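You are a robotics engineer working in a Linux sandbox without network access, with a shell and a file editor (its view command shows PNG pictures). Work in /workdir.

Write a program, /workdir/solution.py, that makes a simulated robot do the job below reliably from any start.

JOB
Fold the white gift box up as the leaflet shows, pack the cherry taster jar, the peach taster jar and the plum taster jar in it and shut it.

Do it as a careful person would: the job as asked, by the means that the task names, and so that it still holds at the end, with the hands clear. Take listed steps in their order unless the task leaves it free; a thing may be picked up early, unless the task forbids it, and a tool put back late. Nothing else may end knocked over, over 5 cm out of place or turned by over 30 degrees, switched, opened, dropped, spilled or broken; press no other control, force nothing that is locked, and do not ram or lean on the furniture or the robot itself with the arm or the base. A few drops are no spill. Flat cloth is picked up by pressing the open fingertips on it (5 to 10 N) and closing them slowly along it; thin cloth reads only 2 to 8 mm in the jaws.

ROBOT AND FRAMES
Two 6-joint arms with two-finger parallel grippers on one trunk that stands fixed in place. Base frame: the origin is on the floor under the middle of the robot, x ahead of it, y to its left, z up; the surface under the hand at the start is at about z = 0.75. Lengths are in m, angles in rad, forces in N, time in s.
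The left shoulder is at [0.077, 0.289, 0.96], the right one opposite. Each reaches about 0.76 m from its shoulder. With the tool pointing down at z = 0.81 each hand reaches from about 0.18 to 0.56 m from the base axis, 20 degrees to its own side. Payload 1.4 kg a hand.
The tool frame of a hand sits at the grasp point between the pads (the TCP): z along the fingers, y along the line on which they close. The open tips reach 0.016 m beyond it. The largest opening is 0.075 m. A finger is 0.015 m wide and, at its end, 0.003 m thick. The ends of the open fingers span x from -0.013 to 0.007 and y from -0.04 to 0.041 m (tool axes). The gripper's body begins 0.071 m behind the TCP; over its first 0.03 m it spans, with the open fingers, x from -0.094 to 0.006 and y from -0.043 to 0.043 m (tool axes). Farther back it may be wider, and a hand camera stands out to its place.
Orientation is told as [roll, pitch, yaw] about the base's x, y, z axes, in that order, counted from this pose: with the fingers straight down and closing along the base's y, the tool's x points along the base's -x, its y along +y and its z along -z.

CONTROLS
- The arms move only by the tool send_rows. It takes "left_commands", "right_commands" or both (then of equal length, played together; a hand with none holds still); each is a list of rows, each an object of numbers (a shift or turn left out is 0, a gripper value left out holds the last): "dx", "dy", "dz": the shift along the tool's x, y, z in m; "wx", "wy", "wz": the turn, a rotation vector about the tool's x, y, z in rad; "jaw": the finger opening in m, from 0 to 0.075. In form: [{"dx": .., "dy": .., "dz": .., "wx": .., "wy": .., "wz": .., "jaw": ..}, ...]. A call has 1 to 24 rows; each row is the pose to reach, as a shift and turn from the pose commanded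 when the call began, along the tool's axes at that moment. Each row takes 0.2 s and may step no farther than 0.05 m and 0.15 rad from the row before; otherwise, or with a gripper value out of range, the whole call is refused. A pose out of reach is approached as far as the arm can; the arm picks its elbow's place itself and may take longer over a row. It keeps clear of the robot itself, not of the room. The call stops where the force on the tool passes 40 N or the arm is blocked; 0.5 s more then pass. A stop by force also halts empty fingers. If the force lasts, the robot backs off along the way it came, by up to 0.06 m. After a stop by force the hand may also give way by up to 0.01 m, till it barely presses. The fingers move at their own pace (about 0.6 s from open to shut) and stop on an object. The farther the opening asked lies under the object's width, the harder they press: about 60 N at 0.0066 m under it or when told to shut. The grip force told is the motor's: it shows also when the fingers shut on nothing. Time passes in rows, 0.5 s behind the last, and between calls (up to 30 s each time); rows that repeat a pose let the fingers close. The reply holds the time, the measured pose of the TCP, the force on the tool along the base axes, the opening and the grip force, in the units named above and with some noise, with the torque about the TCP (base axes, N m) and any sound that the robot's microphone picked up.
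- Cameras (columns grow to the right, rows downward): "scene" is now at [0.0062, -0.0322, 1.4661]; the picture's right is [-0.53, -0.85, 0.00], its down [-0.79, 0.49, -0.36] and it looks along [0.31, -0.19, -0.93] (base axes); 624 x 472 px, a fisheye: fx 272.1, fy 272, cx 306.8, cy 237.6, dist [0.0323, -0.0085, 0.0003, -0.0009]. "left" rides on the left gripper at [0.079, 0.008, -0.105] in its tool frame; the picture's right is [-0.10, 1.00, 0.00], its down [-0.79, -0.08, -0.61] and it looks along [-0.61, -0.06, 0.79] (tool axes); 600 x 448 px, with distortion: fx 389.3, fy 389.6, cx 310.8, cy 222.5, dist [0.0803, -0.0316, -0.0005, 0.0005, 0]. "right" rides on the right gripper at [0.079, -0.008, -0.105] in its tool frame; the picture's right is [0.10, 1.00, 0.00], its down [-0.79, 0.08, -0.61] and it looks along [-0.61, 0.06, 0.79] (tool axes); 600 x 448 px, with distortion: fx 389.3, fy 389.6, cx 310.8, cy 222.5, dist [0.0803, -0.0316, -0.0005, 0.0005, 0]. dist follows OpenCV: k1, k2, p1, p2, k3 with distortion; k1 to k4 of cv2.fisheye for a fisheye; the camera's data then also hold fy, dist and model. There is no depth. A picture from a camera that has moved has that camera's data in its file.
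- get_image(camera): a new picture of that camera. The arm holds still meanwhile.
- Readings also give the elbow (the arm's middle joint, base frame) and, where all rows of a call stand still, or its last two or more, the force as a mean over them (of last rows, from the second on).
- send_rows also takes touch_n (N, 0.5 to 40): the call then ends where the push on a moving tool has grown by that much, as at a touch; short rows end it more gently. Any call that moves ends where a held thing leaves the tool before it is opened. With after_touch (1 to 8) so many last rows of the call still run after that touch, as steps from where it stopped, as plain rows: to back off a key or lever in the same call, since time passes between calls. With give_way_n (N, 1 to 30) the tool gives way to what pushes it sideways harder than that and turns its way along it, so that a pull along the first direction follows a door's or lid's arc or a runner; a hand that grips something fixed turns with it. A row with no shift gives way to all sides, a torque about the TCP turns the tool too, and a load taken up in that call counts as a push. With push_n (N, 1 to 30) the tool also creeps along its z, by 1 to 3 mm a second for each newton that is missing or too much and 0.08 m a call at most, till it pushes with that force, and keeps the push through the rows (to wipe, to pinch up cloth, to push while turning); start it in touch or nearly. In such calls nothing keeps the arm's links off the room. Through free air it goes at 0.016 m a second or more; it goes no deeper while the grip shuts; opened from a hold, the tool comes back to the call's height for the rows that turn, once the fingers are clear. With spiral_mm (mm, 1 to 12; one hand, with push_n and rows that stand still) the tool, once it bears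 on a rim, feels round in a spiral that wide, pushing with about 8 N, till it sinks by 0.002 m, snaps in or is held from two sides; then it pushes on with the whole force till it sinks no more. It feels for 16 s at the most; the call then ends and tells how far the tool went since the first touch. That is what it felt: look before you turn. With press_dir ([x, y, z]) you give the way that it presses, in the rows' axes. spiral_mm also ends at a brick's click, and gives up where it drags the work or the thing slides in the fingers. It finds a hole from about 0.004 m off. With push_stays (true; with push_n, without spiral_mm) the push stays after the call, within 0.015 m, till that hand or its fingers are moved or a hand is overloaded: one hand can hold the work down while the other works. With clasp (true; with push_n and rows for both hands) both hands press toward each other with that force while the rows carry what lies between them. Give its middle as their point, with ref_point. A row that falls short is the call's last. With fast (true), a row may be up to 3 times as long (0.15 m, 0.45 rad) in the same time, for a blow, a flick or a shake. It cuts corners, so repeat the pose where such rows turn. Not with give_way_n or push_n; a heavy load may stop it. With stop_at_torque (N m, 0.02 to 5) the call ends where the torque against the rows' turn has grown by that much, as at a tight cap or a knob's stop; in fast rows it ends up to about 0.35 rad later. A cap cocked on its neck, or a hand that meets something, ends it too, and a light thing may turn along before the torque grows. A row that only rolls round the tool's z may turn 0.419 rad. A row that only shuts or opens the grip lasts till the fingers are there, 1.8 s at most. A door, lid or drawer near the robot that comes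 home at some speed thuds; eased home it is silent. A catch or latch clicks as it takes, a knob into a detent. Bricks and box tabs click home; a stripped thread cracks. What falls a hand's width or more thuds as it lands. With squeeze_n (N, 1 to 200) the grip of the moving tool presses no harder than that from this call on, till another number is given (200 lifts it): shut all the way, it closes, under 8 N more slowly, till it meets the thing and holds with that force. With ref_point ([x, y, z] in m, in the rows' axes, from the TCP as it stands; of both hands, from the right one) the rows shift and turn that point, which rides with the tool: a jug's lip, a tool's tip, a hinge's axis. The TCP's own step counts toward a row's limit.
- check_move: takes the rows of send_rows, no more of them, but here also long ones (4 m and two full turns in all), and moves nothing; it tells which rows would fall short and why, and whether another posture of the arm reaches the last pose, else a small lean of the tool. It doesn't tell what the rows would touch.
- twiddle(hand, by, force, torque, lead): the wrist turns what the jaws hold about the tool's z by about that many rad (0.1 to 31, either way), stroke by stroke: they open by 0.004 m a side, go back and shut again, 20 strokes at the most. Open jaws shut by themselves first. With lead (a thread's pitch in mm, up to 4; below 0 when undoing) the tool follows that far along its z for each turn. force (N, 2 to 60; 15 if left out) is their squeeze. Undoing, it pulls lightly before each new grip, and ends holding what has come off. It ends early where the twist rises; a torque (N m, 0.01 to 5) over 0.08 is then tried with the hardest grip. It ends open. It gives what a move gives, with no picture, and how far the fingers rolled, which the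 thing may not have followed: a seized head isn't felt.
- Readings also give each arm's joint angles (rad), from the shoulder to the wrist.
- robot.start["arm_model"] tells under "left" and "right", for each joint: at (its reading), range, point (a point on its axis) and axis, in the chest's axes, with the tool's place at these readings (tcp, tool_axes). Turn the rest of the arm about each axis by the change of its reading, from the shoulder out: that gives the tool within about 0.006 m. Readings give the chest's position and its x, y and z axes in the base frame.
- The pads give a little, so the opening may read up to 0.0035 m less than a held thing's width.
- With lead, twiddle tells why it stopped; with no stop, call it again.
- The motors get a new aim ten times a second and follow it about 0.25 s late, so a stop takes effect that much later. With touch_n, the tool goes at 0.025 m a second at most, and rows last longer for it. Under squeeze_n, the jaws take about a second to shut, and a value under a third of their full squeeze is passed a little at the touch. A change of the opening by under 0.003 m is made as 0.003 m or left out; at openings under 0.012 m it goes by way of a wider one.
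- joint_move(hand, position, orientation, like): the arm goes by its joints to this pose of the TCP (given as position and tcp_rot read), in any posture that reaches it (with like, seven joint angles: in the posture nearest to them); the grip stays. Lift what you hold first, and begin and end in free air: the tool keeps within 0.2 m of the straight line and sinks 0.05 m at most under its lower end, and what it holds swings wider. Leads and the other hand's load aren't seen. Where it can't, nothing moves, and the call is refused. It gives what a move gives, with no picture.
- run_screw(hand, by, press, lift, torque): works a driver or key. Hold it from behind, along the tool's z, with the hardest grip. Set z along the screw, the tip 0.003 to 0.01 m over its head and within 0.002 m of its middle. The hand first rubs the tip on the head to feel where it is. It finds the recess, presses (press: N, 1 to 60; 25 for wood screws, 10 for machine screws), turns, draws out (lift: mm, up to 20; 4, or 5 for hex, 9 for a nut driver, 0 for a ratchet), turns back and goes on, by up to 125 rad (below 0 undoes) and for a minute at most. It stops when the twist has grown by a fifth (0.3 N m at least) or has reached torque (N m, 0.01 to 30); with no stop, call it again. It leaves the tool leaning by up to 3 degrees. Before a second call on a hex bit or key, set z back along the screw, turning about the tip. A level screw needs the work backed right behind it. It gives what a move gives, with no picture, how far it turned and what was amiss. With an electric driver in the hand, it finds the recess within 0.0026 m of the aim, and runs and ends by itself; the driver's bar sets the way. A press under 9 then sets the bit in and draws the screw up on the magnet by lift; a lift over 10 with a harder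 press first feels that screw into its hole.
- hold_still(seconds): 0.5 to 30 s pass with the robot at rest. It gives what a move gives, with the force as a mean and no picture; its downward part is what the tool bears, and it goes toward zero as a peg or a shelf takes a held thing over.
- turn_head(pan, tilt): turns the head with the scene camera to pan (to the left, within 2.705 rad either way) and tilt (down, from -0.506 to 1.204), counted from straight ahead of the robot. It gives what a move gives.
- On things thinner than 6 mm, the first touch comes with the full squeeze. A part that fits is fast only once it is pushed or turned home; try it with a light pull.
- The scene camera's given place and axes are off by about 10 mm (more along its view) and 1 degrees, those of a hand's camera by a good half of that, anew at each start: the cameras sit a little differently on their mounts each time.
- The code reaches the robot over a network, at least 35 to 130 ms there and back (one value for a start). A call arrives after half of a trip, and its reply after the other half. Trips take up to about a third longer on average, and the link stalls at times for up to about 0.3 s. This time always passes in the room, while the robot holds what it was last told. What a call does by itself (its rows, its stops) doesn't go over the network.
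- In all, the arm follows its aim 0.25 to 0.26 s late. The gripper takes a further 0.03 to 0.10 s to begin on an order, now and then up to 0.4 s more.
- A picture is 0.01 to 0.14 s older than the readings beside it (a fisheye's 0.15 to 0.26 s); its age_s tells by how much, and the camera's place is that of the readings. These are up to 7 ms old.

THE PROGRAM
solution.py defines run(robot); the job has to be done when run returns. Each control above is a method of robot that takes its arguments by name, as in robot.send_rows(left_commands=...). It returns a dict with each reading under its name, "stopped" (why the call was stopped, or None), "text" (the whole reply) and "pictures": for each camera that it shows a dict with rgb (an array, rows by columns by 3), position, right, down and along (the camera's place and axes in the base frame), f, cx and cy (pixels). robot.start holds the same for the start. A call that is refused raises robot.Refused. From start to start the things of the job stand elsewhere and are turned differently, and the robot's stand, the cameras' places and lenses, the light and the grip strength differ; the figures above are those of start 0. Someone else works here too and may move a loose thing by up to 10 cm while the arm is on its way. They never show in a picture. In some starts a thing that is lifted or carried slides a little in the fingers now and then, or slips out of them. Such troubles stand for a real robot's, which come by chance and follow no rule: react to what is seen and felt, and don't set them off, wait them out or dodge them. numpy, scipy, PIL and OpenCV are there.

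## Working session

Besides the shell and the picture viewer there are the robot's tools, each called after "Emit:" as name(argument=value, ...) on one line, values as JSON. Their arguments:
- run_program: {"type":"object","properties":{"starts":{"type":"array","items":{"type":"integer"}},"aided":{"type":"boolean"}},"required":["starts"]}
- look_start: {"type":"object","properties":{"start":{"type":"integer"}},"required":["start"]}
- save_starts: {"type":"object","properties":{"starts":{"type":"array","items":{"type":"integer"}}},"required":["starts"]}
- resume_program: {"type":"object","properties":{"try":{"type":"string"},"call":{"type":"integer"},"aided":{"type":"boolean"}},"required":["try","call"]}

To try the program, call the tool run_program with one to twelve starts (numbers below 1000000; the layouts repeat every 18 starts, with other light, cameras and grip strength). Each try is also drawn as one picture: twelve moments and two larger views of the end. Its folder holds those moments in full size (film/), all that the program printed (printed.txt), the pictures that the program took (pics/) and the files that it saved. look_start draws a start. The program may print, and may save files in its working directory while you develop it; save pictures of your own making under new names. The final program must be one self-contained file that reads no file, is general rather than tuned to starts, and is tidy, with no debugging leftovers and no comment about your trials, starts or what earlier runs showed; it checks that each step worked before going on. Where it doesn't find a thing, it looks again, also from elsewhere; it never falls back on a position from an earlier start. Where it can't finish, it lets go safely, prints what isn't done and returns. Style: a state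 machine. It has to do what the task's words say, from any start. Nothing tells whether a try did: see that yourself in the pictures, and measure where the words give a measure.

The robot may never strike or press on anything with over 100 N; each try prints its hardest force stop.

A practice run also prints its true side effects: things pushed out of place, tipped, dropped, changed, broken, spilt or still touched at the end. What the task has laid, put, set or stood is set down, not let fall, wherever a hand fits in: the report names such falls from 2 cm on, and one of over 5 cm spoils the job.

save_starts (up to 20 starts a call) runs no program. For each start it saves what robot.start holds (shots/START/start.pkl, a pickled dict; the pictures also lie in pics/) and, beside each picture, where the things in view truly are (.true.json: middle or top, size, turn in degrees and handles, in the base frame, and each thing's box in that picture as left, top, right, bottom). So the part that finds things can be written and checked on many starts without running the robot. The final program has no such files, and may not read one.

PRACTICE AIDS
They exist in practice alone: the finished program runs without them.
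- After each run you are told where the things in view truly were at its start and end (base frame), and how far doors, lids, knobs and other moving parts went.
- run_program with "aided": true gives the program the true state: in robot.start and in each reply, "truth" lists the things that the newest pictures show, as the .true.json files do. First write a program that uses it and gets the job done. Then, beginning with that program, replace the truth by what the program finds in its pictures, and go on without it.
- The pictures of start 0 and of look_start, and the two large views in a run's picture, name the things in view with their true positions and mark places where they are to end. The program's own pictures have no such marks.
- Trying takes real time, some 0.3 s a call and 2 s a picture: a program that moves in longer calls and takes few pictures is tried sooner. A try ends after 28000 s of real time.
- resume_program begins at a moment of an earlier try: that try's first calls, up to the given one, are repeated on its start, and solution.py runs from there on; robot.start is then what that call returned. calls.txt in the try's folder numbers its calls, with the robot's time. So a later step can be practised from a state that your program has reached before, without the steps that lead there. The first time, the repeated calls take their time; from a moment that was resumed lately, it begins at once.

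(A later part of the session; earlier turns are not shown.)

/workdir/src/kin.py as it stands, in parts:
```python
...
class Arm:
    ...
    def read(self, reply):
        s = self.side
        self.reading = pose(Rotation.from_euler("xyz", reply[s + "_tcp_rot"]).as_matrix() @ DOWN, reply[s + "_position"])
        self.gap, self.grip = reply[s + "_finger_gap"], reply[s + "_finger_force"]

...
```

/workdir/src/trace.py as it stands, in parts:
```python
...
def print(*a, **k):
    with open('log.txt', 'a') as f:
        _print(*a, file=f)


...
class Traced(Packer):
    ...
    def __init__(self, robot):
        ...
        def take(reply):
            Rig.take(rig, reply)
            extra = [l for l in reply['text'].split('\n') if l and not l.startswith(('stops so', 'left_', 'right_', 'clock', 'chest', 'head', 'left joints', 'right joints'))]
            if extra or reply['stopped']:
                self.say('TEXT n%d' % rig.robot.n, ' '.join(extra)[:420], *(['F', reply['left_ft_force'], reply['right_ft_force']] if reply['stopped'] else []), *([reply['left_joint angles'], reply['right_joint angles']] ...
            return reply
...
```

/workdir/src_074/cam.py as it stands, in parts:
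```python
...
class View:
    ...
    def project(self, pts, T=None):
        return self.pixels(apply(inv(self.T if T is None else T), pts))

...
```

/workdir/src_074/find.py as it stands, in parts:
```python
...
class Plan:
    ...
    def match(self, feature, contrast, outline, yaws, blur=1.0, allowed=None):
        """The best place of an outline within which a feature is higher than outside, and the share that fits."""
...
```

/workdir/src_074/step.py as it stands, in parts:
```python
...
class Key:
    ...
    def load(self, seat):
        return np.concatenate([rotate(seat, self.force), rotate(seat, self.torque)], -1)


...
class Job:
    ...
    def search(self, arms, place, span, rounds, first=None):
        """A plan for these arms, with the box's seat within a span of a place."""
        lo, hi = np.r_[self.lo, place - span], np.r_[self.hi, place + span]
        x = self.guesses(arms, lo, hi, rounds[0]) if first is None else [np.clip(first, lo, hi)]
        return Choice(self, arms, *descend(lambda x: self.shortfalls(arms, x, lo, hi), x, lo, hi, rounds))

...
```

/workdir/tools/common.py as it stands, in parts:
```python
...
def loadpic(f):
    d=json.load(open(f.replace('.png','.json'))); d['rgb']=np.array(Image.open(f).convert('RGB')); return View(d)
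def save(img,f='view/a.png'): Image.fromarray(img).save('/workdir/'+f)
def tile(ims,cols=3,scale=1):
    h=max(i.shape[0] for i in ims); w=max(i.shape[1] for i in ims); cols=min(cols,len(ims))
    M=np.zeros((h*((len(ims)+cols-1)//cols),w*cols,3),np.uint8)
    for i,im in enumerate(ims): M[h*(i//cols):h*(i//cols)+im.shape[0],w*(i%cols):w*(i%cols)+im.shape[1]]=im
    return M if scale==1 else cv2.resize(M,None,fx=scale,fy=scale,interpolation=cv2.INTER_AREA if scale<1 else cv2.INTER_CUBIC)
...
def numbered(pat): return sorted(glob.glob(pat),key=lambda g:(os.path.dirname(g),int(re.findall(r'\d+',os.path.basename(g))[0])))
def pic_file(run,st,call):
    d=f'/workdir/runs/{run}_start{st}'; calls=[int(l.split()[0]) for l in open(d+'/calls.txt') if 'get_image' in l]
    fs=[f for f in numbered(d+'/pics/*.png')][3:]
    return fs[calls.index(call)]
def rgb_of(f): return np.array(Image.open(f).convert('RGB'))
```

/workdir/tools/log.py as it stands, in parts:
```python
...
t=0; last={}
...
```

Emit:
run_program(starts=[27,18,28,24], aided=true)

```text
start 27: the program ran to its end; ended at 2439 s after 998 calls; force stops 1, the hardest at 40 N; side effects: none; picture: runs/075_start27/film.png
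truly, at the start (base frame, m): white gift box middle [0.397, 0.162, 0.751], turned -102.0 degrees; cherry taster jar middle [0.484, -0.069, 0.773], turned -125.0 degrees; white gift box inside top [0.401, 0.161, 0.753], turned -102.0 degrees; peach taster jar middle [0.549, -0.116, 0.773], turned -125.0 degrees; plum taster jar middle [0.614, -0.162, 0.773], turned -125.0 degrees; white gift box front wall middle [0.317, 0.179, 0.751], turned to 0.0 degrees (shut 90.0, open 0.0); white gift box left front ear middle [0.341, 0.289, 0.751], turned to -0.0 degrees (shut 90.0, open 0.0); white gift box left outer wall middle [0.422, 0.284, 0.751], turned to -0.0 degrees (shut 90.0, open 0.0); white gift box right inner wall middle [0.358, -0.025, 0.751], turned to -0.0 degrees (shut 90.0, open 0.0); white gift box left wall top middle [0.429, 0.317, 0.751], turned to -0.0 degrees (shut 90.0, open 0.0); white gift box back wall middle [0.477, 0.145, 0.751], turned to -0.0 degrees (shut 90.0, open 0.0); white gift box left back ear middle [0.499, 0.256, 0.751], turned to 0.0 degrees (shut 90.0, open 0.0); white gift box right wall top middle [0.364, 0.008, 0.751], turned to -0.0 degrees (shut 90.0, open 0.0); white gift box left inner wall middle [0.436, 0.349, 0.751], turned to -0.0 degrees (shut 90.0, open 0.0); white gift box right front ear middle [0.295, 0.069, 0.751], turned to -0.0 degrees (shut 90.0, open 0.0); white gift box right outer wall middle [0.371, 0.041, 0.751], turned to -0.0 degrees (shut 90.0, open 0.0)
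truly, at the end (base frame, m): white gift box middle [0.379, 0.042, 0.751], turned -121.0 degrees; white gift box left front ear middle [0.401, 0.135, 0.781], turned to 89.4 degrees (shut 90.0, open 0.0); white gift box left wall top middle [0.426, 0.12, 0.813], turned to 84.9 degrees (shut 90.0, open 0.0); white gift box left outer wall middle [0.428, 0.122, 0.782], turned to 89.6 degrees (shut 90.0, open 0.0); white gift box front wall middle [0.335, 0.07, 0.782], turned to 89.3 degrees (shut 90.0, open 0.0); white gift box tuck flap middle [0.337, 0.068, 0.781], turned to 88.1 degrees (shut 90.0, open 0.0); white gift box lid middle [0.38, 0.042, 0.81], turned to 91.5 degrees (shut 90.0, open 0.0); gift box leaflet middle [0.662, 0.43, 0.883], turned -42.0 degrees; white gift box right wall top middle [0.332, -0.035, 0.812], turned to 92.4 degrees (shut 90.0, open 0.0)
truly, parts that move: white gift box front wall turns from 90 (shut) to 0 (open) degrees: 0 at the start, -0.2 to 160.4 on the way, 89.3 at the end; white gift box left front ear turns from 90 (shut) to 0 (open) degrees: -0 at the start, -76.1 to 172 on the way, 89.4 at the end; white gift box left outer wall turns from 90 (shut) to 0 (open) degrees: -0 at the start, -0 to 90.4 on the way, 89.6 at the end; white gift box right inner wall turns from 90 (shut) to 0 (open) degrees: -0 at the start, -0 to 110 on the way, 86.9 at the end; white gift box left wall top turns from 90 (shut) to 0 (open) degrees: -0 at the start, -0.5 to 99.2 on the way, 84.9 at the end; white gift box back wall turns from 90 (shut) to 0 (open) degrees: -0 at the start, -0 to 145.7 on the way, 91.2 at the end; white gift box left back ear turns from 90 (shut) to 0 (open) degrees: 0 at the start, -21.8 to 163.4 on the way, 89.4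 at the end; white gift box right wall top turns from 90 (shut) to 0 (open) degrees: -0 at the start, -0.1 to 98.9 on the way, 92.4 at the end
END 2438 [] troubles 1 crashes 0

start 18: the program ran to its end; ended at 1635 s after 721 calls; force stops 0; side effects: none; picture: runs/075_start18/film.png
truly, at the start (base frame, m): white gift box middle [0.439, 0.144, 0.751], turned 48.0 degrees; cherry taster jar middle [0.357, -0.165, 0.773], turned -96.0 degrees; white gift box inside top [0.437, 0.146, 0.753], turned 48.0 degrees; peach taster jar middle [0.437, -0.173, 0.773], turned -96.0 degrees; plum taster jar middle [0.517, -0.181, 0.773], turned -96.0 degrees; white gift box left back ear middle [0.304, 0.114, 0.751], turned to 0.0 degrees (shut 90.0, open 0.0); white gift box left outer wall middle [0.357, 0.051, 0.751], turned to -0.0 degrees (shut 90.0, open 0.0); white gift box left wall top middle [0.334, 0.026, 0.751], turned to -0.0 degrees (shut 90.0, open 0.0); white gift box left inner wall middle [0.312, 0.002, 0.751], turned to -0.0 degrees (shut 90.0, open 0.0); white gift box left lid wing middle [0.249, 0.175, 0.751], turned to 0.0 degrees (shut 90.0, open 0.0); white gift box back wall middle [0.378, 0.199, 0.751], turned to -0.0 degrees (shut 90.0, open 0.0); white gift box left front ear middle [0.424, 0.006, 0.751], turned to -0.0 degrees (shut 90.0, open 0.0); white gift box lid middle [0.319, 0.252, 0.751], turned to -0.0 degrees (shut 90.0, open 0.0); white gift box front wall middle [0.5, 0.089, 0.751], turned to 0.0 degrees (shut 90.0, open 0.0); white gift box tuck flap middle [0.262, 0.303, 0.751], turned to -0.0 degrees (shut 90.0, open 0.0); white gift box right back ear middle [0.455, 0.281, 0.751], turned to 0.0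 degrees (shut 90.0, open 0.0)
truly, at the end (base frame, m): white gift box middle [0.407, 0.018, 0.751], turned -81.0 degrees; taster jar tray middle [0.437, -0.173, 0.755], turned -96.0 degrees; white gift box left wall top middle [0.393, 0.107, 0.812], turned to 94.6 degrees (shut 90.0, open 0.0); white gift box left front ear middle [0.364, 0.102, 0.781], turned to 89.4 degrees (shut 90.0, open 0.0); white gift box left outer wall middle [0.392, 0.11, 0.782], turned to 89.6 degrees (shut 90.0, open 0.0); white gift box left inner wall middle [0.394, 0.103, 0.782], turned to 84.7 degrees (shut 90.0, open 0.0); white gift box left lid wing middle [0.396, 0.098, 0.788], turned to 92.3 degrees (shut 90.0, open 0.0); white gift box right wall top middle [0.421, -0.071, 0.813], turned to 86.6 degrees (shut 90.0, open 0.0); white gift box right outer wall middle [0.422, -0.075, 0.782], turned to 89.6 degrees (shut 90.0, open 0.0)
truly, parts that move: white gift box left back ear turns from 90 (shut) to 0 (open) degrees: 0 at the start, -21.4 to 159.2 on the way, 89.4 at the end; white gift box left outer wall turns from 90 (shut) to 0 (open) degrees: -0 at the start, -0 to 90.4 on the way, 89.6 at the end; white gift box left wall top turns from 90 (shut) to 0 (open) degrees: -0 at the start, -0 to 99.3 on the way, 94.6 at the end; white gift box left inner wall turns from 90 (shut) to 0 (open) degrees: -0 at the start, -0 to 110 on the way, 84.7 at the end; white gift box left lid wing turns from 90 (shut) to 0 (open) degrees: 0 at the start, -0.1 to 155.1 on the way, 92.3 at the end; white gift box back wall turns from 90 (shut) to 0 (open) degrees: -0 at the start, -0 to 145.6 on the way, 91.2 at the end; white gift box left front ear turns from 90 (shut) to 0 (open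) degrees: -0 at the start, -75.5 to 172 on the way, 89.4 at the end; white gift box lid turns from 90 (shut) to 0 (open) degrees: -0 at the start, -6.5 to 91.5 on the way, 91.5 at the end
END 1634 [] troubles 1 crashes 0

start 28: the program ran to its end; ended at 1983 s after 840 calls; force stops 1, the hardest at 40 N; side effects: none; picture: runs/075_start28/film.png
truly, at the start (base frame, m): white gift box middle [0.359, 0.254, 0.751], turned -78.0 degrees; cherry taster jar middle [0.501, -0.021, 0.773], turned -172.0 degrees; white gift box inside top [0.363, 0.255, 0.753], turned -78.0 degrees; peach taster jar middle [0.513, -0.1, 0.773], turned -172.0 degrees; plum taster jar middle [0.525, -0.179, 0.773], turned -172.0 degrees; white gift box front wall middle [0.279, 0.237, 0.751], turned to 0.0 degrees (shut 90.0, open 0.0); white gift box right front ear middle [0.303, 0.128, 0.751], turned to -0.0 degrees (shut 90.0, open 0.0); white gift box right outer wall middle [0.384, 0.133, 0.751], turned to -0.0 degrees (shut 90.0, open 0.0); white gift box right wall top middle [0.391, 0.1, 0.751], turned to -0.0 degrees (shut 90.0, open 0.0); white gift box right inner wall middle [0.398, 0.068, 0.751], turned to -0.0 degrees (shut 90.0, open 0.0); white gift box left front ear middle [0.257, 0.348, 0.751], turned to -0.0 degrees (shut 90.0, open 0.0); white gift box back wall middle [0.439, 0.271, 0.751], turned to -0.0 degrees (shut 90.0, open 0.0); white gift box right back ear middle [0.461, 0.161, 0.751], turned to 0.0 degrees (shut 90.0, open 0.0); white gift box left outer wall middle [0.333, 0.376, 0.751], turned to -0.0 degrees (shut 90.0, open 0.0); white gift box left wall top middle [0.326, 0.409, 0.751], turned to -0.0 degrees (shut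 90.0, open 0.0); white gift box left back ear middle [0.415, 0.381, 0.751], turned to 0.0 degrees (shut 90.0, open 0.0)
truly, at the end (base frame, m): white gift box middle [0.41, 0.105, 0.751], turned -126.0 degrees; cherry taster jar middle [0.483, -0.144, 0.775], turned -107.0 degrees; white gift box left front ear middle [0.439, 0.195, 0.781], turned to 89.4 degrees (shut 90.0, open 0.0); white gift box left wall top middle [0.463, 0.178, 0.813], turned to 86.2 degrees (shut 90.0, open 0.0); white gift box front wall middle [0.368, 0.135, 0.782], turned to 89.2 degrees (shut 90.0, open 0.0); white gift box tuck flap middle [0.37, 0.133, 0.781], turned to 88.1 degrees (shut 90.0, open 0.0); white gift box left outer wall middle [0.465, 0.181, 0.782], turned to 89.6 degrees (shut 90.0, open 0.0); white gift box left lid wing middle [0.458, 0.169, 0.788], turned to 95.3 degrees (shut 90.0, open 0.0); white gift box lid middle [0.41, 0.105, 0.81], turned to 91.5 degrees (shut 90.0, open 0.0); white gift box right wall top middle [0.357, 0.032, 0.812], turned to 94.3 degrees (shut 90.0, open 0.0)
truly, parts that move: white gift box front wall turns from 90 (shut) to 0 (open) degrees: 0 at the start, -0.1 to 160.5 on the way, 89.2 at the end; white gift box right front ear turns from 90 (shut) to 0 (open) degrees: -0 at the start, -76.3 to 167.6 on the way, 89.5 at the end; white gift box right outer wall turns from 90 (shut) to 0 (open) degrees: -0 at the start, -0 to 90.4 on the way, 89.6 at the end; white gift box right wall top turns from 90 (shut) to 0 (open) degrees: -0 at the start, -0.1 to 98.5 on the way, 94.3 at the end; white gift box right inner wall turns from 90 (shut) to 0 (open) degrees: -0 at the start, -0 to 110.7 on the way, 85 at the end; white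 gift box left front ear turns from 90 (shut) to 0 (open) degrees: -0 at the start, -76.3 to 172 on the way, 89.4 at the end; white gift box back wall turns from 90 (shut) to 0 (open) degrees: -0 at the start, -0.1 to 145.5 on the way, 91.2 at the end; white gift box right back ear turns from 90 (shut) to 0 (open) degrees: 0 at the start, -8.3 to 158.7 on the way, 89.4 at the end
END 1982 [] troubles 1 crashes 0

start 24: the program ran to its end; ended at 1609 s after 718 calls; force stops 0; side effects: none; picture: runs/075_start24/film.png
truly, at the start (base frame, m): white gift box middle [0.406, 0.162, 0.751], turned -138.0 degrees; cherry taster jar middle [0.336, -0.274, 0.773], turned -104.0 degrees; white gift box inside top [0.408, 0.159, 0.753], turned -138.0 degrees; peach taster jar middle [0.414, -0.293, 0.773], turned -104.0 degrees; plum taster jar middle [0.491, -0.312, 0.773], turned -104.0 degrees; white gift box right outer wall middle [0.314, 0.079, 0.751], turned to -0.0 degrees (shut 90.0, open 0.0); white gift box right wall top middle [0.288, 0.056, 0.751], turned to -0.0 degrees (shut 90.0, open 0.0); white gift box right front ear middle [0.268, 0.146, 0.751], turned to -0.0 degrees (shut 90.0, open 0.0); white gift box right inner wall middle [0.264, 0.034, 0.751], turned to -0.0 degrees (shut 90.0, open 0.0); white gift box right back ear middle [0.376, 0.027, 0.751], turned to 0.0 degrees (shut 90.0, open 0.0); white gift box front wall middle [0.351, 0.223, 0.751], turned to 0.0 degrees (shut 90.0, open 0.0); white gift box back wall middle [0.461, 0.101, 0.751], turned to -0.0 degrees (shut 90.0, open 0.0); white gift box right lid wing middle [0.437, -0.029, 0.751], turned to 0.0 degrees (shut 90.0, open 0.0); white gift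 box lid middle [0.515, 0.041, 0.751], turned to -0.0 degrees (shut 90.0, open 0.0); white gift box left front ear middle [0.435, 0.297, 0.751], turned to -0.0 degrees (shut 90.0, open 0.0); white gift box left outer wall middle [0.498, 0.245, 0.751], turned to -0.0 degrees (shut 90.0, open 0.0)
truly, at the end (base frame, m): white gift box middle [0.375, -0.001, 0.751], turned -77.0 degrees; taster jar tray middle [0.414, -0.293, 0.755], turned -104.0 degrees; white gift box left wall top middle [0.355, 0.087, 0.812], turned to 94.4 degrees (shut 90.0, open 0.0); white gift box left outer wall middle [0.354, 0.09, 0.782], turned to 89.6 degrees (shut 90.0, open 0.0); white gift box left front ear middle [0.326, 0.081, 0.781], turned to 89.4 degrees (shut 90.0, open 0.0); white gift box right wall top middle [0.395, -0.089, 0.813], turned to 83.1 degrees (shut 90.0, open 0.0); white gift box left inner wall middle [0.355, 0.084, 0.782], turned to 84.9 degrees (shut 90.0, open 0.0); white gift box left lid wing middle [0.358, 0.079, 0.788], turned to 90.1 degrees (shut 90.0, open 0.0); white gift box right outer wall middle [0.396, -0.092, 0.782], turned to 89.6 degrees (shut 90.0, open 0.0); white gift box right inner wall middle [0.394, -0.085, 0.784], turned to 96.2 degrees (shut 90.0, open 0.0)
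truly, parts that move: white gift box right outer wall turns from 90 (shut) to 0 (open) degrees: -0 at the start, -2.4 to 90.4 on the way, 89.6 at the end; white gift box right wall top turns from 90 (shut) to 0 (open) degrees: -0 at the start, -0 to 98.9 on the way, 83.1 at the end; white gift box right front ear turns from 90 (shut) to 0 (open) degrees: -0 at the start, -76.5 to 169.5 on the way, 89.4 at the end; white gift box right inner wall turns from 90 (shut) to 0 (open) degrees: -0 at the start, -0 to 111 on the way, 96.2 at the end; white gift box right back ear turns from 90 (shut) to 0 (open) degrees: 0 at the start, -19.9 to 150.9 on the way, 89.4 at the end; white gift box front wall turns from 90 (shut) to 0 (open) degrees: 0 at the start, 0 to 160.5 on the way, 89.2 at the end; white gift box back wall turns from 90 (shut) to 0 (open) degrees: -0 at the start, -0 to 145.1 on the way, 91.2 at the end; white gift box right lid wing turns from 90 (shut) to 0 (open) degrees: 0 at the start, -0.6 to 155 on the way, 92.1 at the end
END 1608 [] troubles 0 crashes 0
```

```bash
cd /workdir; grep -E " jar |JAR|Ferry|_jar:|TEXT|plan (cherry|peach|plum)" runs/075_start28/log.txt | cut -c1-200 | head -50
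```

```text
466 TEXT n184 stopped in row 3 (left hand): the force on the tool passed its limit at 40 N (the readings are from after the stop); the commanded pose is now the measured one F [-0.3, -0.3, -0.1] [-0.1
1157 TEXT n473 stopped in row 6 (right hand): the held thing left the tool; the commanded pose is now the measured one F [-1.3, 0.6, 1.3] [0.1, -1.7, 0.6]
1158 TEXT n474 stopped in row 1 (right hand): the held thing left the tool; the commanded pose is now the measured one F [0.8, 0.4, -0.4] [2.8, 4.0, 0.4]
1159 TEXT n475 stopped in row 1 (right hand): the held thing left the tool; the commanded pose is now the measured one F [0.2, -0.3, -0.2] [-0.9, -0.4, -2.2]
1170 TEXT n481 heard: click
1266 TEXT n522 stopped in row 6 (left hand): the held thing left the tool; the commanded pose is now the measured one F [-3.1, 5.2, 0.7] [1.2, -0.7, -0.4]
1272 TEXT n525 heard: click
1299 plan cherry: r cost 8 room 0.75 cpu 6 -> (0.37 0.06 -123)
1329 plan cherry: r cost 5 room 0.75 cpu 1 
1329 -- PICK_JAR n557 cherry
1335 jar cherry 0.02 [ 0.542 -0.011  0.754] true [[0.483, -0.128, 0.775]]
1335 -- SEEK_JAR n559 cherry
1341 jar cherry 0.22 [ 0.442 -0.12   0.754] true [[0.483, -0.128, 0.775]]
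1341 jar cherry 0.50 [ 0.517 -0.174  0.754] true [[0.483, -0.128, 0.775]]
1349 jar cherry 0.26 [ 0.527 -0.174  0.754] true [[0.483, -0.128, 0.775]]
1358 plan cherry: r cost 115 room 0.02 cpu 8 
1358 -- PICK_JAR n569 cherry
1374 jar cherry 0.27 [ 0.527 -0.179  0.754] true [[0.483, -0.128, 0.775]]
1374 do Ferry r 0.13 -0.05 0.03 0.02 -0.64 0.37 0.06 -2.15
1384 plan cherry: r cost 4 room 0.79 cpu 0 
1384 -- PLACE_JAR n578 cherry
1390 do Ferry r 0.13 1.97 0.03 0.02 -0.05 0.37 0.06 -2.15
1404 jar cherry 0.01 [0.376 0.027 0.753] true [[0.483, -0.128, 0.775]]
1404 -- SEEK_JAR n593 cherry
1410 jar cherry 0.29 [0.362 0.056 0.753] true [[0.483, -0.128, 0.775]]
1418 jar cherry 0.11 [0.36  0.053 0.753] true [[0.483, -0.128, 0.775]]
1427 jar cherry 0.21 [0.362 0.054 0.753] true [[0.483, -0.128, 0.775]]
1437 jar cherry 0.06 [0.363 0.052 0.753] true [[0.483, -0.128, 0.775]]
1444 jar cherry 0.07 [0.431 0.071 0.753] true [[0.483, -0.128, 0.775]]
1444 -- SEEK_JAR n605 cherry
1449 jar cherry 0.31 [0.362 0.054 0.753] true [[0.483, -0.128, 0.775]]
1455 jar cherry 0.15 [0.361 0.058 0.753] true [[0.483, -0.128, 0.775]]
1461 jar cherry 0.03 [0.256 0.076 0.753] true [[0.483, -0.128, 0.775]]
1468 jar cherry 0.17 [0.362 0.056 0.753] true [[0.483, -0.128, 0.775]]
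1480 plan peach: r cost 6 room 0.72 cpu 1 
1480 -- PICK_JAR n619 peach
1490 jar peach 1.14 [ 0.515 -0.099  0.754] true [[0.518, -0.102, 0.773]]
1490 do Ferry r 0.29 1.78 0.04 0.02 -0.76 0.37 0.06 -2.15
1501 plan peach: r cost 4 room 0.72 cpu 0 
1501 -- PLACE_JAR n629 peach
1507 do Ferry r 0.29 -2.12 0.04 0.02 -0.36 0.37 0.06 -2.15
1520 jar peach 1.02 [0.393 0.1   0.753] true [[0.397, 0.098, 0.772]]
1520 plan plum: r cost 6 room 0.77 cpu 1 
1520 -- PICK_JAR n643 plum
1529 jar plum 0.08 [ 0.541 -0.14   0.754] true [[0.367, 0.053, 0.772]]
1529 -- SEEK_JAR n646 plum
1534 jar plum 0.04 [ 0.577 -0.055  0.754] true [[0.367, 0.053, 0.772]]
1534 jar plum 1.19 [0.363 0.057 0.753] true [[0.367, 0.053, 0.772]]
1542 jar plum 0.14 [0.369 0.077 0.753] true [[0.367, 0.053, 0.772]]
1549 jar plum 1.26 [0.36  0.057 0.753] true [[0.367, 0.053, 0.772]]
```

```bash
cd /workdir && cat > /tmp/a.py <<'EOF'
exec(open('/workdir/tools/common.py').read())
d='/workdir/runs/075_start28'; calls=[(int(l.split()[0]),float(l.split()[1])) for l in open(d+'/calls.txt') if 'get_image' in l]
ns=[n for n,t in calls if 1325<t<1376 or 1485<t<1491]; print([(n,os.path.basename(pic_file('075',28,n))) for n in ns])
ims=[]
for n in ns:
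    f=pic_file('075',28,n); im=rgb_of(f)
    if 'scene' in f:
        c=loadpic(f); p=c.project(np.array([[0.5,-0.12,0.77]]),c.T)[0].astype(int); im=im[p[1]-45:p[1]+45,p[0]-60:p[0]+60]
    ims.append(cv2.resize(im,(440,330),interpolation=cv2.INTER_CUBIC))
save(tile(ims[:2]+ims[2:3]+ims[-3:],3))
EOF
python3 /tmp/a.py
```

```text
[(554, '575_scene.png'), (556, '577_right.png'), (557, '578_scene.png'), (559, '580_right.png'), (561, '582_scene.png'), (563, '584_right.png'), (564, '585_scene.png'), (567, '588_left.png'), (568, '589_right.png'), (569, '590_scene.png'), (572, '593_right.png'), (622, '643_right.png')]
```

View /workdir/view/a.png

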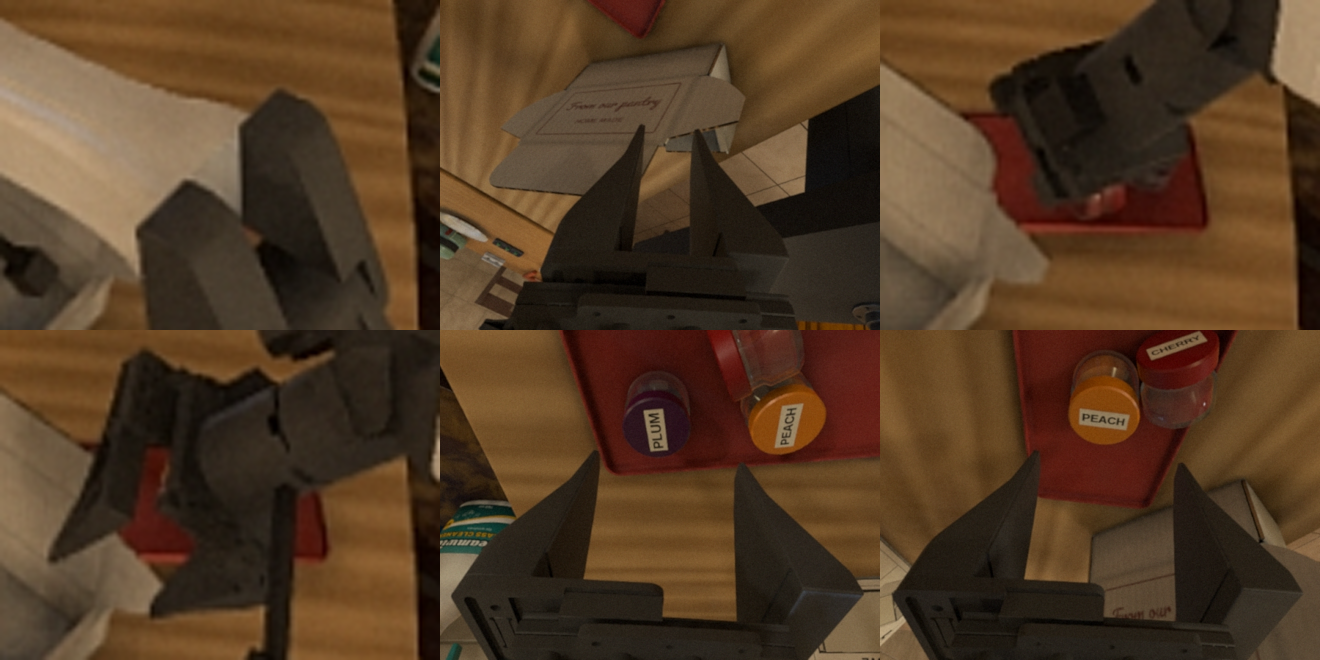

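```bash
cd /workdir && cat > /tmp/a.py <<'EOF'
exec(open('/workdir/tools/common.py').read())
last=None
for f in numbered('/workdir/runs/075_start28/cp*.pkl')+[None]:
    if not f: break
    d=pickle.load(open(f,'rb')); t=d['true']; s=[(k[:4],t[k]['centre'],t[k].get('tilt')) for k in t if isinstance(k,str) and ('jar' in k)]
    if s!=last: print(os.path.basename(f),s, {k:v.round(3).tolist() for k,v in d['jars'].items()} if last is None else '')
    last=s
EOF
python3 /tmp/a.py | head -6 | cut -c1-420; W=150 python3 tools/log.py 075 28 250 720 | cut -c1-150 | grep -E " P | do |TEXT|: " | head -50
```

```text
cp51.pkl [('cher', [0.501, -0.021, 0.773], 0), ('peac', [0.513, -0.1, 0.773], 0), ('plum', [0.525, -0.179, 0.773], 0), ('tast', [0.513, -0.1, 0.755], 0)] {'cherry': [0.496, -0.017, 0.754], 'peach': [0.506, -0.095, 0.754], 'plum': [0.517, -0.174, 0.754]}
cp327.pkl [('cher', [0.481, -0.126, 0.775], 90), ('peac', [0.518, -0.102, 0.773], 0), ('plum', [0.525, -0.179, 0.773], 0), ('tast', [0.513, -0.1, 0.755], 0)] 
cp361.pkl [('cher', [0.483, -0.128, 0.775], 90), ('peac', [0.518, -0.102, 0.773], 0), ('plum', [0.525, -0.179, 0.773], 0), ('tast', [0.513, -0.1, 0.755], 0)] 
cp578.pkl [('cher', [0.483, -0.128, 0.775], 90), ('peac', [0.518, -0.102, 0.773], 0), ('plum', [0.522, -0.183, 0.812], 1), ('tast', [0.513, -0.1, 0.755], 0)] 
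cp619.pkl [('cher', [0.483, -0.128, 0.775], 90), ('peac', [0.518, -0.102, 0.773], 0), ('plum', [0.367, 0.053, 0.772], 0), ('tast', [0.513, -0.1, 0.755], 0)] 
cp629.pkl [('cher', [0.483, -0.144, 0.775], 90), ('peac', [0.519, -0.103, 0.812], 1), ('plum', [0.367, 0.053, 0.772], 0), ('tast', [0.512, -0.101, 0.755], 0)] 
257 P lift floor off table: l 4 1.56 cpu 6 -> (.39 .23 145)
288 P lift floor off table: l 10 .80 cpu 21 -> (.42 .21 -34)
339 P lift floor off table: l 10 1.56 cpu 10 -> (.39 .17 32)
375 P lift floor off table: l 8 1.58 cpu 5 -> (.39 .18 27)
406 P lift floor off table: l 3 1.50 cpu 4 -> (.40 .18 22)
433 P lift floor off table: l 1 1.26 cpu 4 -> (.40 .17 19)
460 P lift floor off table: l 10 1.37 cpu 1
466 TEXT n184 stopped in row 3 (left hand): force on tool passed its limit at 40 N (the readings are from after stop); commanded pose is now measured 
fold: a move was stopped: stopped in row 3 (left hand): force on tool passed its limit at 40 N (the readings are from after stop); commanded pose is n
484 P lift floor off table: l 11 1.42 cpu 1
512 P raise front wall: l 16 .82 cpu 4
551 P raise back wall: r 4 .80 cpu 13 -> (.39 .08 30)
597 P raise back wall: r 2 1.04 cpu 6
642 P crease front wall: l 0 1.54 cpu 2
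692 P crease back wall: l 2 1.47 cpu 3 -> (.46 .13 -5)
```

```bash
cd /workdir && ls runs/075_start28/cp*.pkl | grep -o '[0-9]*.pkl' | sort -n | tr -d '.pkl' | awk '$1>240 && $1<345' | tr '\n' ' '; W=150 python3 tools/log.py 075 28 692 830 -v | cut -c1-150 | grep -v " L\.\| L1" | head -42
```

```text
244 261 279 294 312 327 344 692 -- PLAN n279
692 P crease back wall: l 2 1.47 cpu 3 -> (.46 .13 -5)
692 -- RESEAT n279
707 do Pinch l -70 -91 1.57 .59 .39 .09 .54
709    . l -70,-49,27 F 0,0,0 g26 ft0/0 | F=96 B=51 lfe=-43 rfe=-43 (396 88 y31 t0)
711    . l -72,-48,26 F 0,0,0 g2 ft1/0 | F=95 B=51 lfe=-43 rfe=-43 (396 88 y30 t0)
714    . l -6,-3,25 F 0,0,-1 g2 ft5/1 | F=86 B=49 lfe=-43 rfe=-43 (470 127 y-6 t0)
715    . l -7,-4,25 F 0,0,1 g26 ft1/0 | F=86 B=49 lfe=-43 rfe=-43 (470 127 y-6 t0)
716    . l -10,-6,86 F 0,0,2 g26 ft8/1 | F=86 B=49 lfe=-43 rfe=-43 (470 127 y-6 t0)
716 -- INSPECT n288
724 -- PLAN n294
724 P crease back wall: l 0 1.50 cpu 0
724 -- FOLD n294 crease back wall
734 do Pinch l -68 198 -.69 -.29 .46 .13 -.10
736    . l -58,140,104 F 1,0,0 g26 ft1/0 | F=86 B=49 (470 127 y-6 t0)
739    . l -57,140,105 F 0,0,0 g2 ft0/1 | F=86 B=48 (470 127 y-6 t1)
742    . l -54,-61,102 F 1,1,-9 g2 ft7/0 | F=86 B=134 L=-6 lfe=-43 (472 103 y-8 t0)
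755    . l -53,-87,71 F 1,2,-14 g2 ft12/0 | F=86 B=146 L=4 lfe=-43 lbe=-21 (473 105 y-7 t0)
758    . l -54,49,139 F -2,-1,0 g2 ft4/0 | F=86 B=94 lfe=-43 lbe=-8 (475 131 y-6 t1)
759    . l -56,48,138 F -1,0,0 g26 ft0/1 | F=86 B=89 lfe=-43 lbe=-8 (474 131 y-6 t0)
760    . l -105,46,179 F -1,0,1 g26 ft6/0 | F=86 B=86 lfe=-43 lbe=-8 (473 130 y-5 t0)
760 -- INSPECT n306
771 -- PLAN n312
771 P fold right front ear in: l 26 .79 cpu 12 -> (.33 .04 -71)
771 -- RESEAT n312
796 do Pinch l 25 -89 1.47 .42 .47 .13 -.08
798    . l 26,-57,25 F 0,0,-1 g26 ft2/1 | F=86 B=86 lfe=-43 lbe=-8 rfe=-43 rbe=-8 (473 130 y-5 t0)
801    . l 25,-55,24 F 0,0,0 g2 ft3/0 | F=85 B=85 lfe=-43 lbe=-8 rfe=-43 rbe=-8 (474 127 y-5 t1)
805    . l -174,-146,22 F 0,0,-1 g2 ft5/0 | F=86 B=80 lfe=-43 lbe=-8 rfe=-43 rbe=-8 (330 34 y-72 t0)
806    . l -174,-146,22 F 0,0,0 g26 ft1/1 | F=86 B=80 lfe=-43 lbe=-8 rfe=-43 rbe=-8 (330 34 y-72 t0)
808    . l -180,-140,82 F 0,0,3 g26 ft3/1 | F=86 B=80 lfe=-43 rfe=-43 rbe=-8 (330 34 y-72 t0)
808 -- INSPECT n321
817 -- PLAN n327
817 P fold right front ear in: l 16 .78 cpu 5
817 -- FOLD n327 fold right front ear in
829 do Press+Stroke l -33 -10 .35 -.05 -.15 21 -.40 .47 -.17 -.65 -.08 .34 .32 .04 -1.25
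830    . l -34,-12,7 F 0,0,1 g0 ft2/1 | F=86 B=80 lfe=-43 lbe=-8 rfe=-43 (330 34 y-72 t0)
```

```bash
cd /workdir && cat > tools/brief.py <<'EOF'
# brief.py RUN START...: one line per start of what was planned, and all troubles
import sys,re
run=sys.argv[1]
for st in sys.argv[2:]:
    L=open(f'/workdir/runs/{run}_start{st}/log.txt').read().split('\n'); out=[]; last=None
    for l in L:
        m=re.match(r'(\d+) plan (.*): (\w) cost (\d+) room (\S+) cpu \d+ ?(->.*)?',l)
        if m:
            t=''.join(w[0] if i else w[:2] for i,w in enumerate(m[2].replace('the ','').split()))
            s=('>' if m[6] else '!'*(float(m[5])<0.45)+'.')
            out.append((' %s:%s'%(m[1],t) if t!=last else '')+s); last=t
        elif re.match(r'[a-z_]+: ',l): out.append(' [%s]'%l.replace('the ','')[:75])
        elif 'ALARM' in l: out.append('A')
        elif 'would meet' in l: out.append(' [meet %s %s]'%(l.split()[0],re.search(r'meet the (\S+ ?\w*)',l)[1]))
        elif 'SEEK' in l: out.append('S')
        elif 'Traceback' in l: out.append(' CRASH')
        elif 'look3' in l or 'look2' in l:
            e=[x for x in re.findall(r'[a-zA-Z]+[+-]\d+',l.split('ERR')[-1].split('cpu')[0].split(' ',3)[-1]) if abs(int(re.search(r'[+-]\d+',x)[0]))>11 and x[0]!='y'] if 'ERR' in l else []
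            if e: out.append('{%s}'%','.join(e))
    print(st,''.join(out))
EOF
python3 tools/brief.py 075 27 18 28 24; for s in 27 18 24; do grep -E " jar [a-z]+ [0-9]" runs/075_start$s/log.txt | awk '{printf "%s %s; ", $3,$4}'; echo; done; grep -h "ft[0-9]" runs/075_start*/log.txt | grep -o "ft[0-9]*/[0-9]*" | tr -d ft | tr '/' '\n' | sort -n | tail -12 | tr '\n' ' '
```

```text
27  149:lifot>>>>>>> [reseat: a move was stopped: stopped in row 16 (right hand): force on tool p]>. 531:rafw>>>>. 728:rabw>. 812:crfw. 864:crbw>. 939:forfei>. 1021:forbei. 1056:folfei>. 1135:folbei>. 1215:rarsw. 1245:ralsw. 1277:rorswo>. 1385:rolswo>>>>!. 1655:ch>...A.A. 1781:pe.S.. 1854:pl.S.. 1923:forw>. 2004:folw>. 2080:fot>. 2151:crt. 2187:crrw>. 2281:crlw>. 2377:shl.
18  127:lifot>. 209:rafw. 246:rabw. 287:crfw.{rfe+32} 334:crbw>. 413:forfei>..>. 624:forbei. 665:folfei>. 750:folbei. 786:rarsw. 818:ralsw. 847:rorswo> [meet 887 robot's body] [meet 888 robot's body] [meet 890 robot's body] [inspect: left arm is held up]. 977:rolswo>. 1093:ch>.. 1172:pe.. 1213:pl.. 1250:forw>. 1326:folw. 1373:fot>. 1438:crt. 1472:crrw. 1523:crlw. 1576:shl.{rW-13}
28  117:lifot>>>>>>>>>. [fold: a move was stopped: stopped in row 3 (left hand): force on tool passe]. 512:rafw. 551:rabw>. 642:crfw. 692:crbw>. 771:forfei>. 857:forbei. 896:folfei>. 976:folbei. 1011:rarsw. 1041:ralsw. 1070:rorswo>. 1185:rolswo>. 1299:ch>.S!..SS 1480:pe.. 1520:pl.S 1557:forw>. 1633:folw. 1683:fot>. 1754:crt. 1790:crrw. 1841:crlw>>. 1925:shl.{rW-77}
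24  135:lifot>. 225:rafw. 261:rabw. 303:crfw. 355:crbw>. 431:forfei>... 601:forbei. 641:folfei>. 720:folbei. 754:rarsw. 782:ralsw. 813:rorswo>. 926:rolswo>. 1041:ch>.. 1109:pe... 1151:pl.. 1188:forw. 1240:folw>. 1318:fot>. 1386:crt. 1423:crrw>. 1504:crlw. 1552:shl.{rW+15,lW+17}
cherry 0.87; cherry 1.62; cherry 1.41; peach 0.25; peach 0.22; peach 0.19; peach 1.06; peach 0.26; peach 0.60; plum 0.04; plum 0.86; plum 1.19; plum 0.86; plum 0.52; 
cherry 1.45; cherry 1.45; peach 0.95; peach 1.03; plum 1.08; plum 0.96; 
cherry 1.46; cherry 1.08; peach 0.91; peach 0.74; peach 0.77; plum 1.06; plum 0.85; 
19 20 20 20 20 20 20 20 20 20 20 21 
```

```bash
cd /workdir && grep -h "would meet" runs/075_start18/log.txt | head -1 | sed -E 's/.*\(row/(row/' | cut -c1-250; W=150 python3 tools/log.py 075 24 480 600 -v | cut -c1-130 | grep -E " do |\. [lr] | P " | head -30; echo; for s in 27 28; do W=150 python3 tools/log.py 075 $s 100 $((s==27?720:480)) -v | grep -E " P |TEXT|^[0-9]+ L" | awk '/ P /{print prev " => " $0} /TEXT/{print} {if ($2 ~ /^L/) {match($0,/\(.*\)/); prev=substr($0,RSTART,RLENGTH)}}' | sed 's/lift floor off table/pry/' | cut -c1-100; done
```

```text
(row 8: the arm would meet the robot's body; short by 0.004 m and 0.017 rad) [-0.195, -0.777, 0.0, 2.381, 1.033, 1.1, 0.08] [0.993, 0.789, 0.0, 1.236, 1.094, 1.62, -0.834]
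491 do Press+Stroke l -68 -21 .38 -.06 3.59 19 -.69 .53 3.11 -.87 -.08 2.81 .42 .14 -1.70
492    . l -69,-20,11 F 1,0,-1 g0 ft2/1 | F=86 B=82 lfe=-44 lbe=-8 (424 137 y-98 t0)
495    . l -74,-24,2 F 1,0,-19 g0 ft19/1 | F=86 B=82 lfe=-44 lbe=-8 (424 137 y-98 t0)
506    . r 80,-45,22 F -11,-1,-8 g0 ft19/17 | F=98 B=81 lfe=-44 lbe=-8 rfe=34 (438 144 y-90 t1)
508    . r 80,-44,22 F -12,-1,-8 g0 ft20/14 | F=98 B=81 lfe=-44 lbe=-8 rfe=34 (438 144 y-90 t1)
509    . r 69,-37,38 F -1,1,1 g0 ft19/2 | F=97 B=81 lfe=-44 lbe=-8 rfe=6 rbe=-8 (438 145 y-89 t0)
510    . r 57,-28,85 F 0,0,1 g0 ft18/2 | F=96 B=81 lfe=-44 lbe=-8 rfe=6 (438 145 y-89 t0)
512    . l -80,-22,39 F 0,0,1 g0 ft2/1 | F=96 B=81 lfe=-44 lbe=-8 rfe=6 (438 144 y-89 t0)
522 P fold right front ear in: l 16 .78 cpu 4
534 do Press+Stroke l -80 -17 .38 -.11 3.50 24 -.74 .39 2.65 -.86 -.14 2.92 .44 .15 -1.56
536    . l -83,-18,9 F 1,0,-1 g0 ft2/1 | F=96 B=81 lfe=-44 lbe=-8 rfe=6 (438 144 y-89 t0)
538    . l -87,-20,2 F 1,0,-19 g0 ft19/0 | F=96 B=81 lfe=-44 lbe=-8 rfe=6 (438 144 y-89 t0)
545    . r 57,-50,23 F -2,0,-1 g0 ft20/3 | F=98 B=81 lfe=-44 lbe=-8 rfe=7 (454 154 y-80 t0)
546    . r 53,-48,24 F -1,0,0 g0 ft20/2 | F=96 B=81 lfe=-44 lbe=-8 rfe=7 (454 154 y-80 t0)
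548    . r 55,-30,49 F 2,0,1 g0 ft19/1 | F=96 B=81 lfe=-44 lbe=-8 rfe=7 (454 154 y-80 t0)
549    . r 54,-28,84 F 2,0,1 g0 ft19/1 | F=96 B=81 lfe=-44 lbe=-8 rfe=7 (454 154 y-80 t0)
550    . l -92,-16,39 F 0,0,1 g0 ft2/1 | F=96 B=81 lfe=-44 lbe=-8 rfe=7 (454 153 y-80 t0)
560 P fold right front ear in: l 21 .77 cpu 9
577 do Press+Stroke l -80 -3.33 .15 .08 -3.52 20 -.60 .60 2.57 -.87 -.14 2.85 .45 .16 -1.39
579    . l -82,-3,11 F 1,0,-1 g0 ft2/1 | F=96 B=81 lfe=-44 lbe=-8 rfe=7 (454 153 y-80 t0)
581    . l -87,-9,1 F 1,0,-18 g0 ft17/1 | F=96 B=81 lfe=-44 lbe=-8 rfe=7 (454 153 y-80 t0)
587    . r 52,-40,23 F 0,-1,0 g0 ft16/7 | F=88 B=81 lfe=-44 lbe=-8 rfe=170 rbe=-8 (454 153 y-80 t0)
588    . r 52,-40,23 F 0,-1,0 g0 ft16/0 | F=88 B=81 lfe=-44 lbe=-8 rfe=170 rbe=-8 (454 153 y-80 t0)
590    . r 56,-28,41 F 1,0,2 g0 ft17/2 | F=82 B=81 lfe=-44 lbe=-8 rfe=146 rbe=-8 (454 153 y-80 t0)
591    . r 57,-26,78 F 1,0,2 g0 ft16/2 | F=82 B=81 lfe=-44 lbe=-8 rfe=93 rbe=-8 (454 153 y-80 t0)
593    . l -86,-6,42 F 0,0,1 g0 ft2/1 | F=82 B=81 lfe=-44 lbe=-8 rfe=92 rbe=-8 (454 153 y-80 t0)

 => 149 P pry: l 11 .81 cpu 14 -> (.40 .12 17)
(.391 .200 y-71) => 199 P pry: r 9 .80 cpu 10 -> (.39 .11 27)
(.381 .213 y-39) => 244 P pry: r 5 1.02 cpu 11 -> (.39 .11 31)
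(.406 .152 y-7) => 289 P pry: r 3 1.09 cpu 11 -> (.39 .11 32)
(.375 .116 y23) => 323 P pry: l 11 .77 cpu 24 -> (.41 .18 140)
(.422 .158 y52) => 381 P pry: r 5 1.17 cpu 4 -> (.40 .18 143)
(.446 .221 y93) => 423 P pry: r 2 1.24 cpu 4 -> (.40 .17 144)
448 TEXT n156 stopped in row 16 (right hand): force on tool passed its limit at 40 N (the readings a
(.404 .191 y124) => 468 P pry: r 1 1.39 cpu 4 -> (.39 .17 147)
(.382 .172 y141) => 500 P pry: r 25 1.25 cpu 1
(.382 .172 y141) => 531 P raise front wall: l 11 .78 cpu 10 -> (.39 .09 26)
(.422 .196 y120) => 569 P raise front wall: l 11 .89 cpu 8 -> (.39 .18 30)
(.457 .199 y103) => 610 P raise front wall: l 3 1.39 cpu 6 -> (.40 .19 35)
(.443 .153 y62) => 659 P raise front wall: l 4 .83 cpu 8 -> (.39 .20 34)
(.405 .186 y43) => 697 P raise front wall: l 0 1.31 cpu 2
 => 117 P pry: l 29 .15 cpu 28 -> (.40 .24 -106)
(.395 .246 y-98) => 170 P pry: l 16 .60 cpu 10 -> (.42 .27 -80)
(.426 .268 y-88) => 206 P pry: l 10 1.46 cpu 22 -> (.40 .22 143)
(.420 .293 y-131) => 257 P pry: l 4 1.56 cpu 6 -> (.39 .23 145)
(.422 .353 y-148) => 288 P pry: l 10 .80 cpu 21 -> (.42 .21 -34)
(.348 .315 y-123) => 339 P pry: l 10 1.56 cpu 10 -> (.39 .17 32)
(.327 .327 y-92) => 375 P pry: l 8 1.58 cpu 5 -> (.39 .18 27)
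(.361 .272 y-44) => 406 P pry: l 3 1.50 cpu 4 -> (.40 .18 22)
(.390 .204 y-3) => 433 P pry: l 1 1.26 cpu 4 -> (.40 .17 19)
(.387 .179 y9) => 460 P pry: l 10 1.37 cpu 1
466 TEXT n184 stopped in row 3 (left hand): force on tool passed its limit at 40 N (the readings are
```

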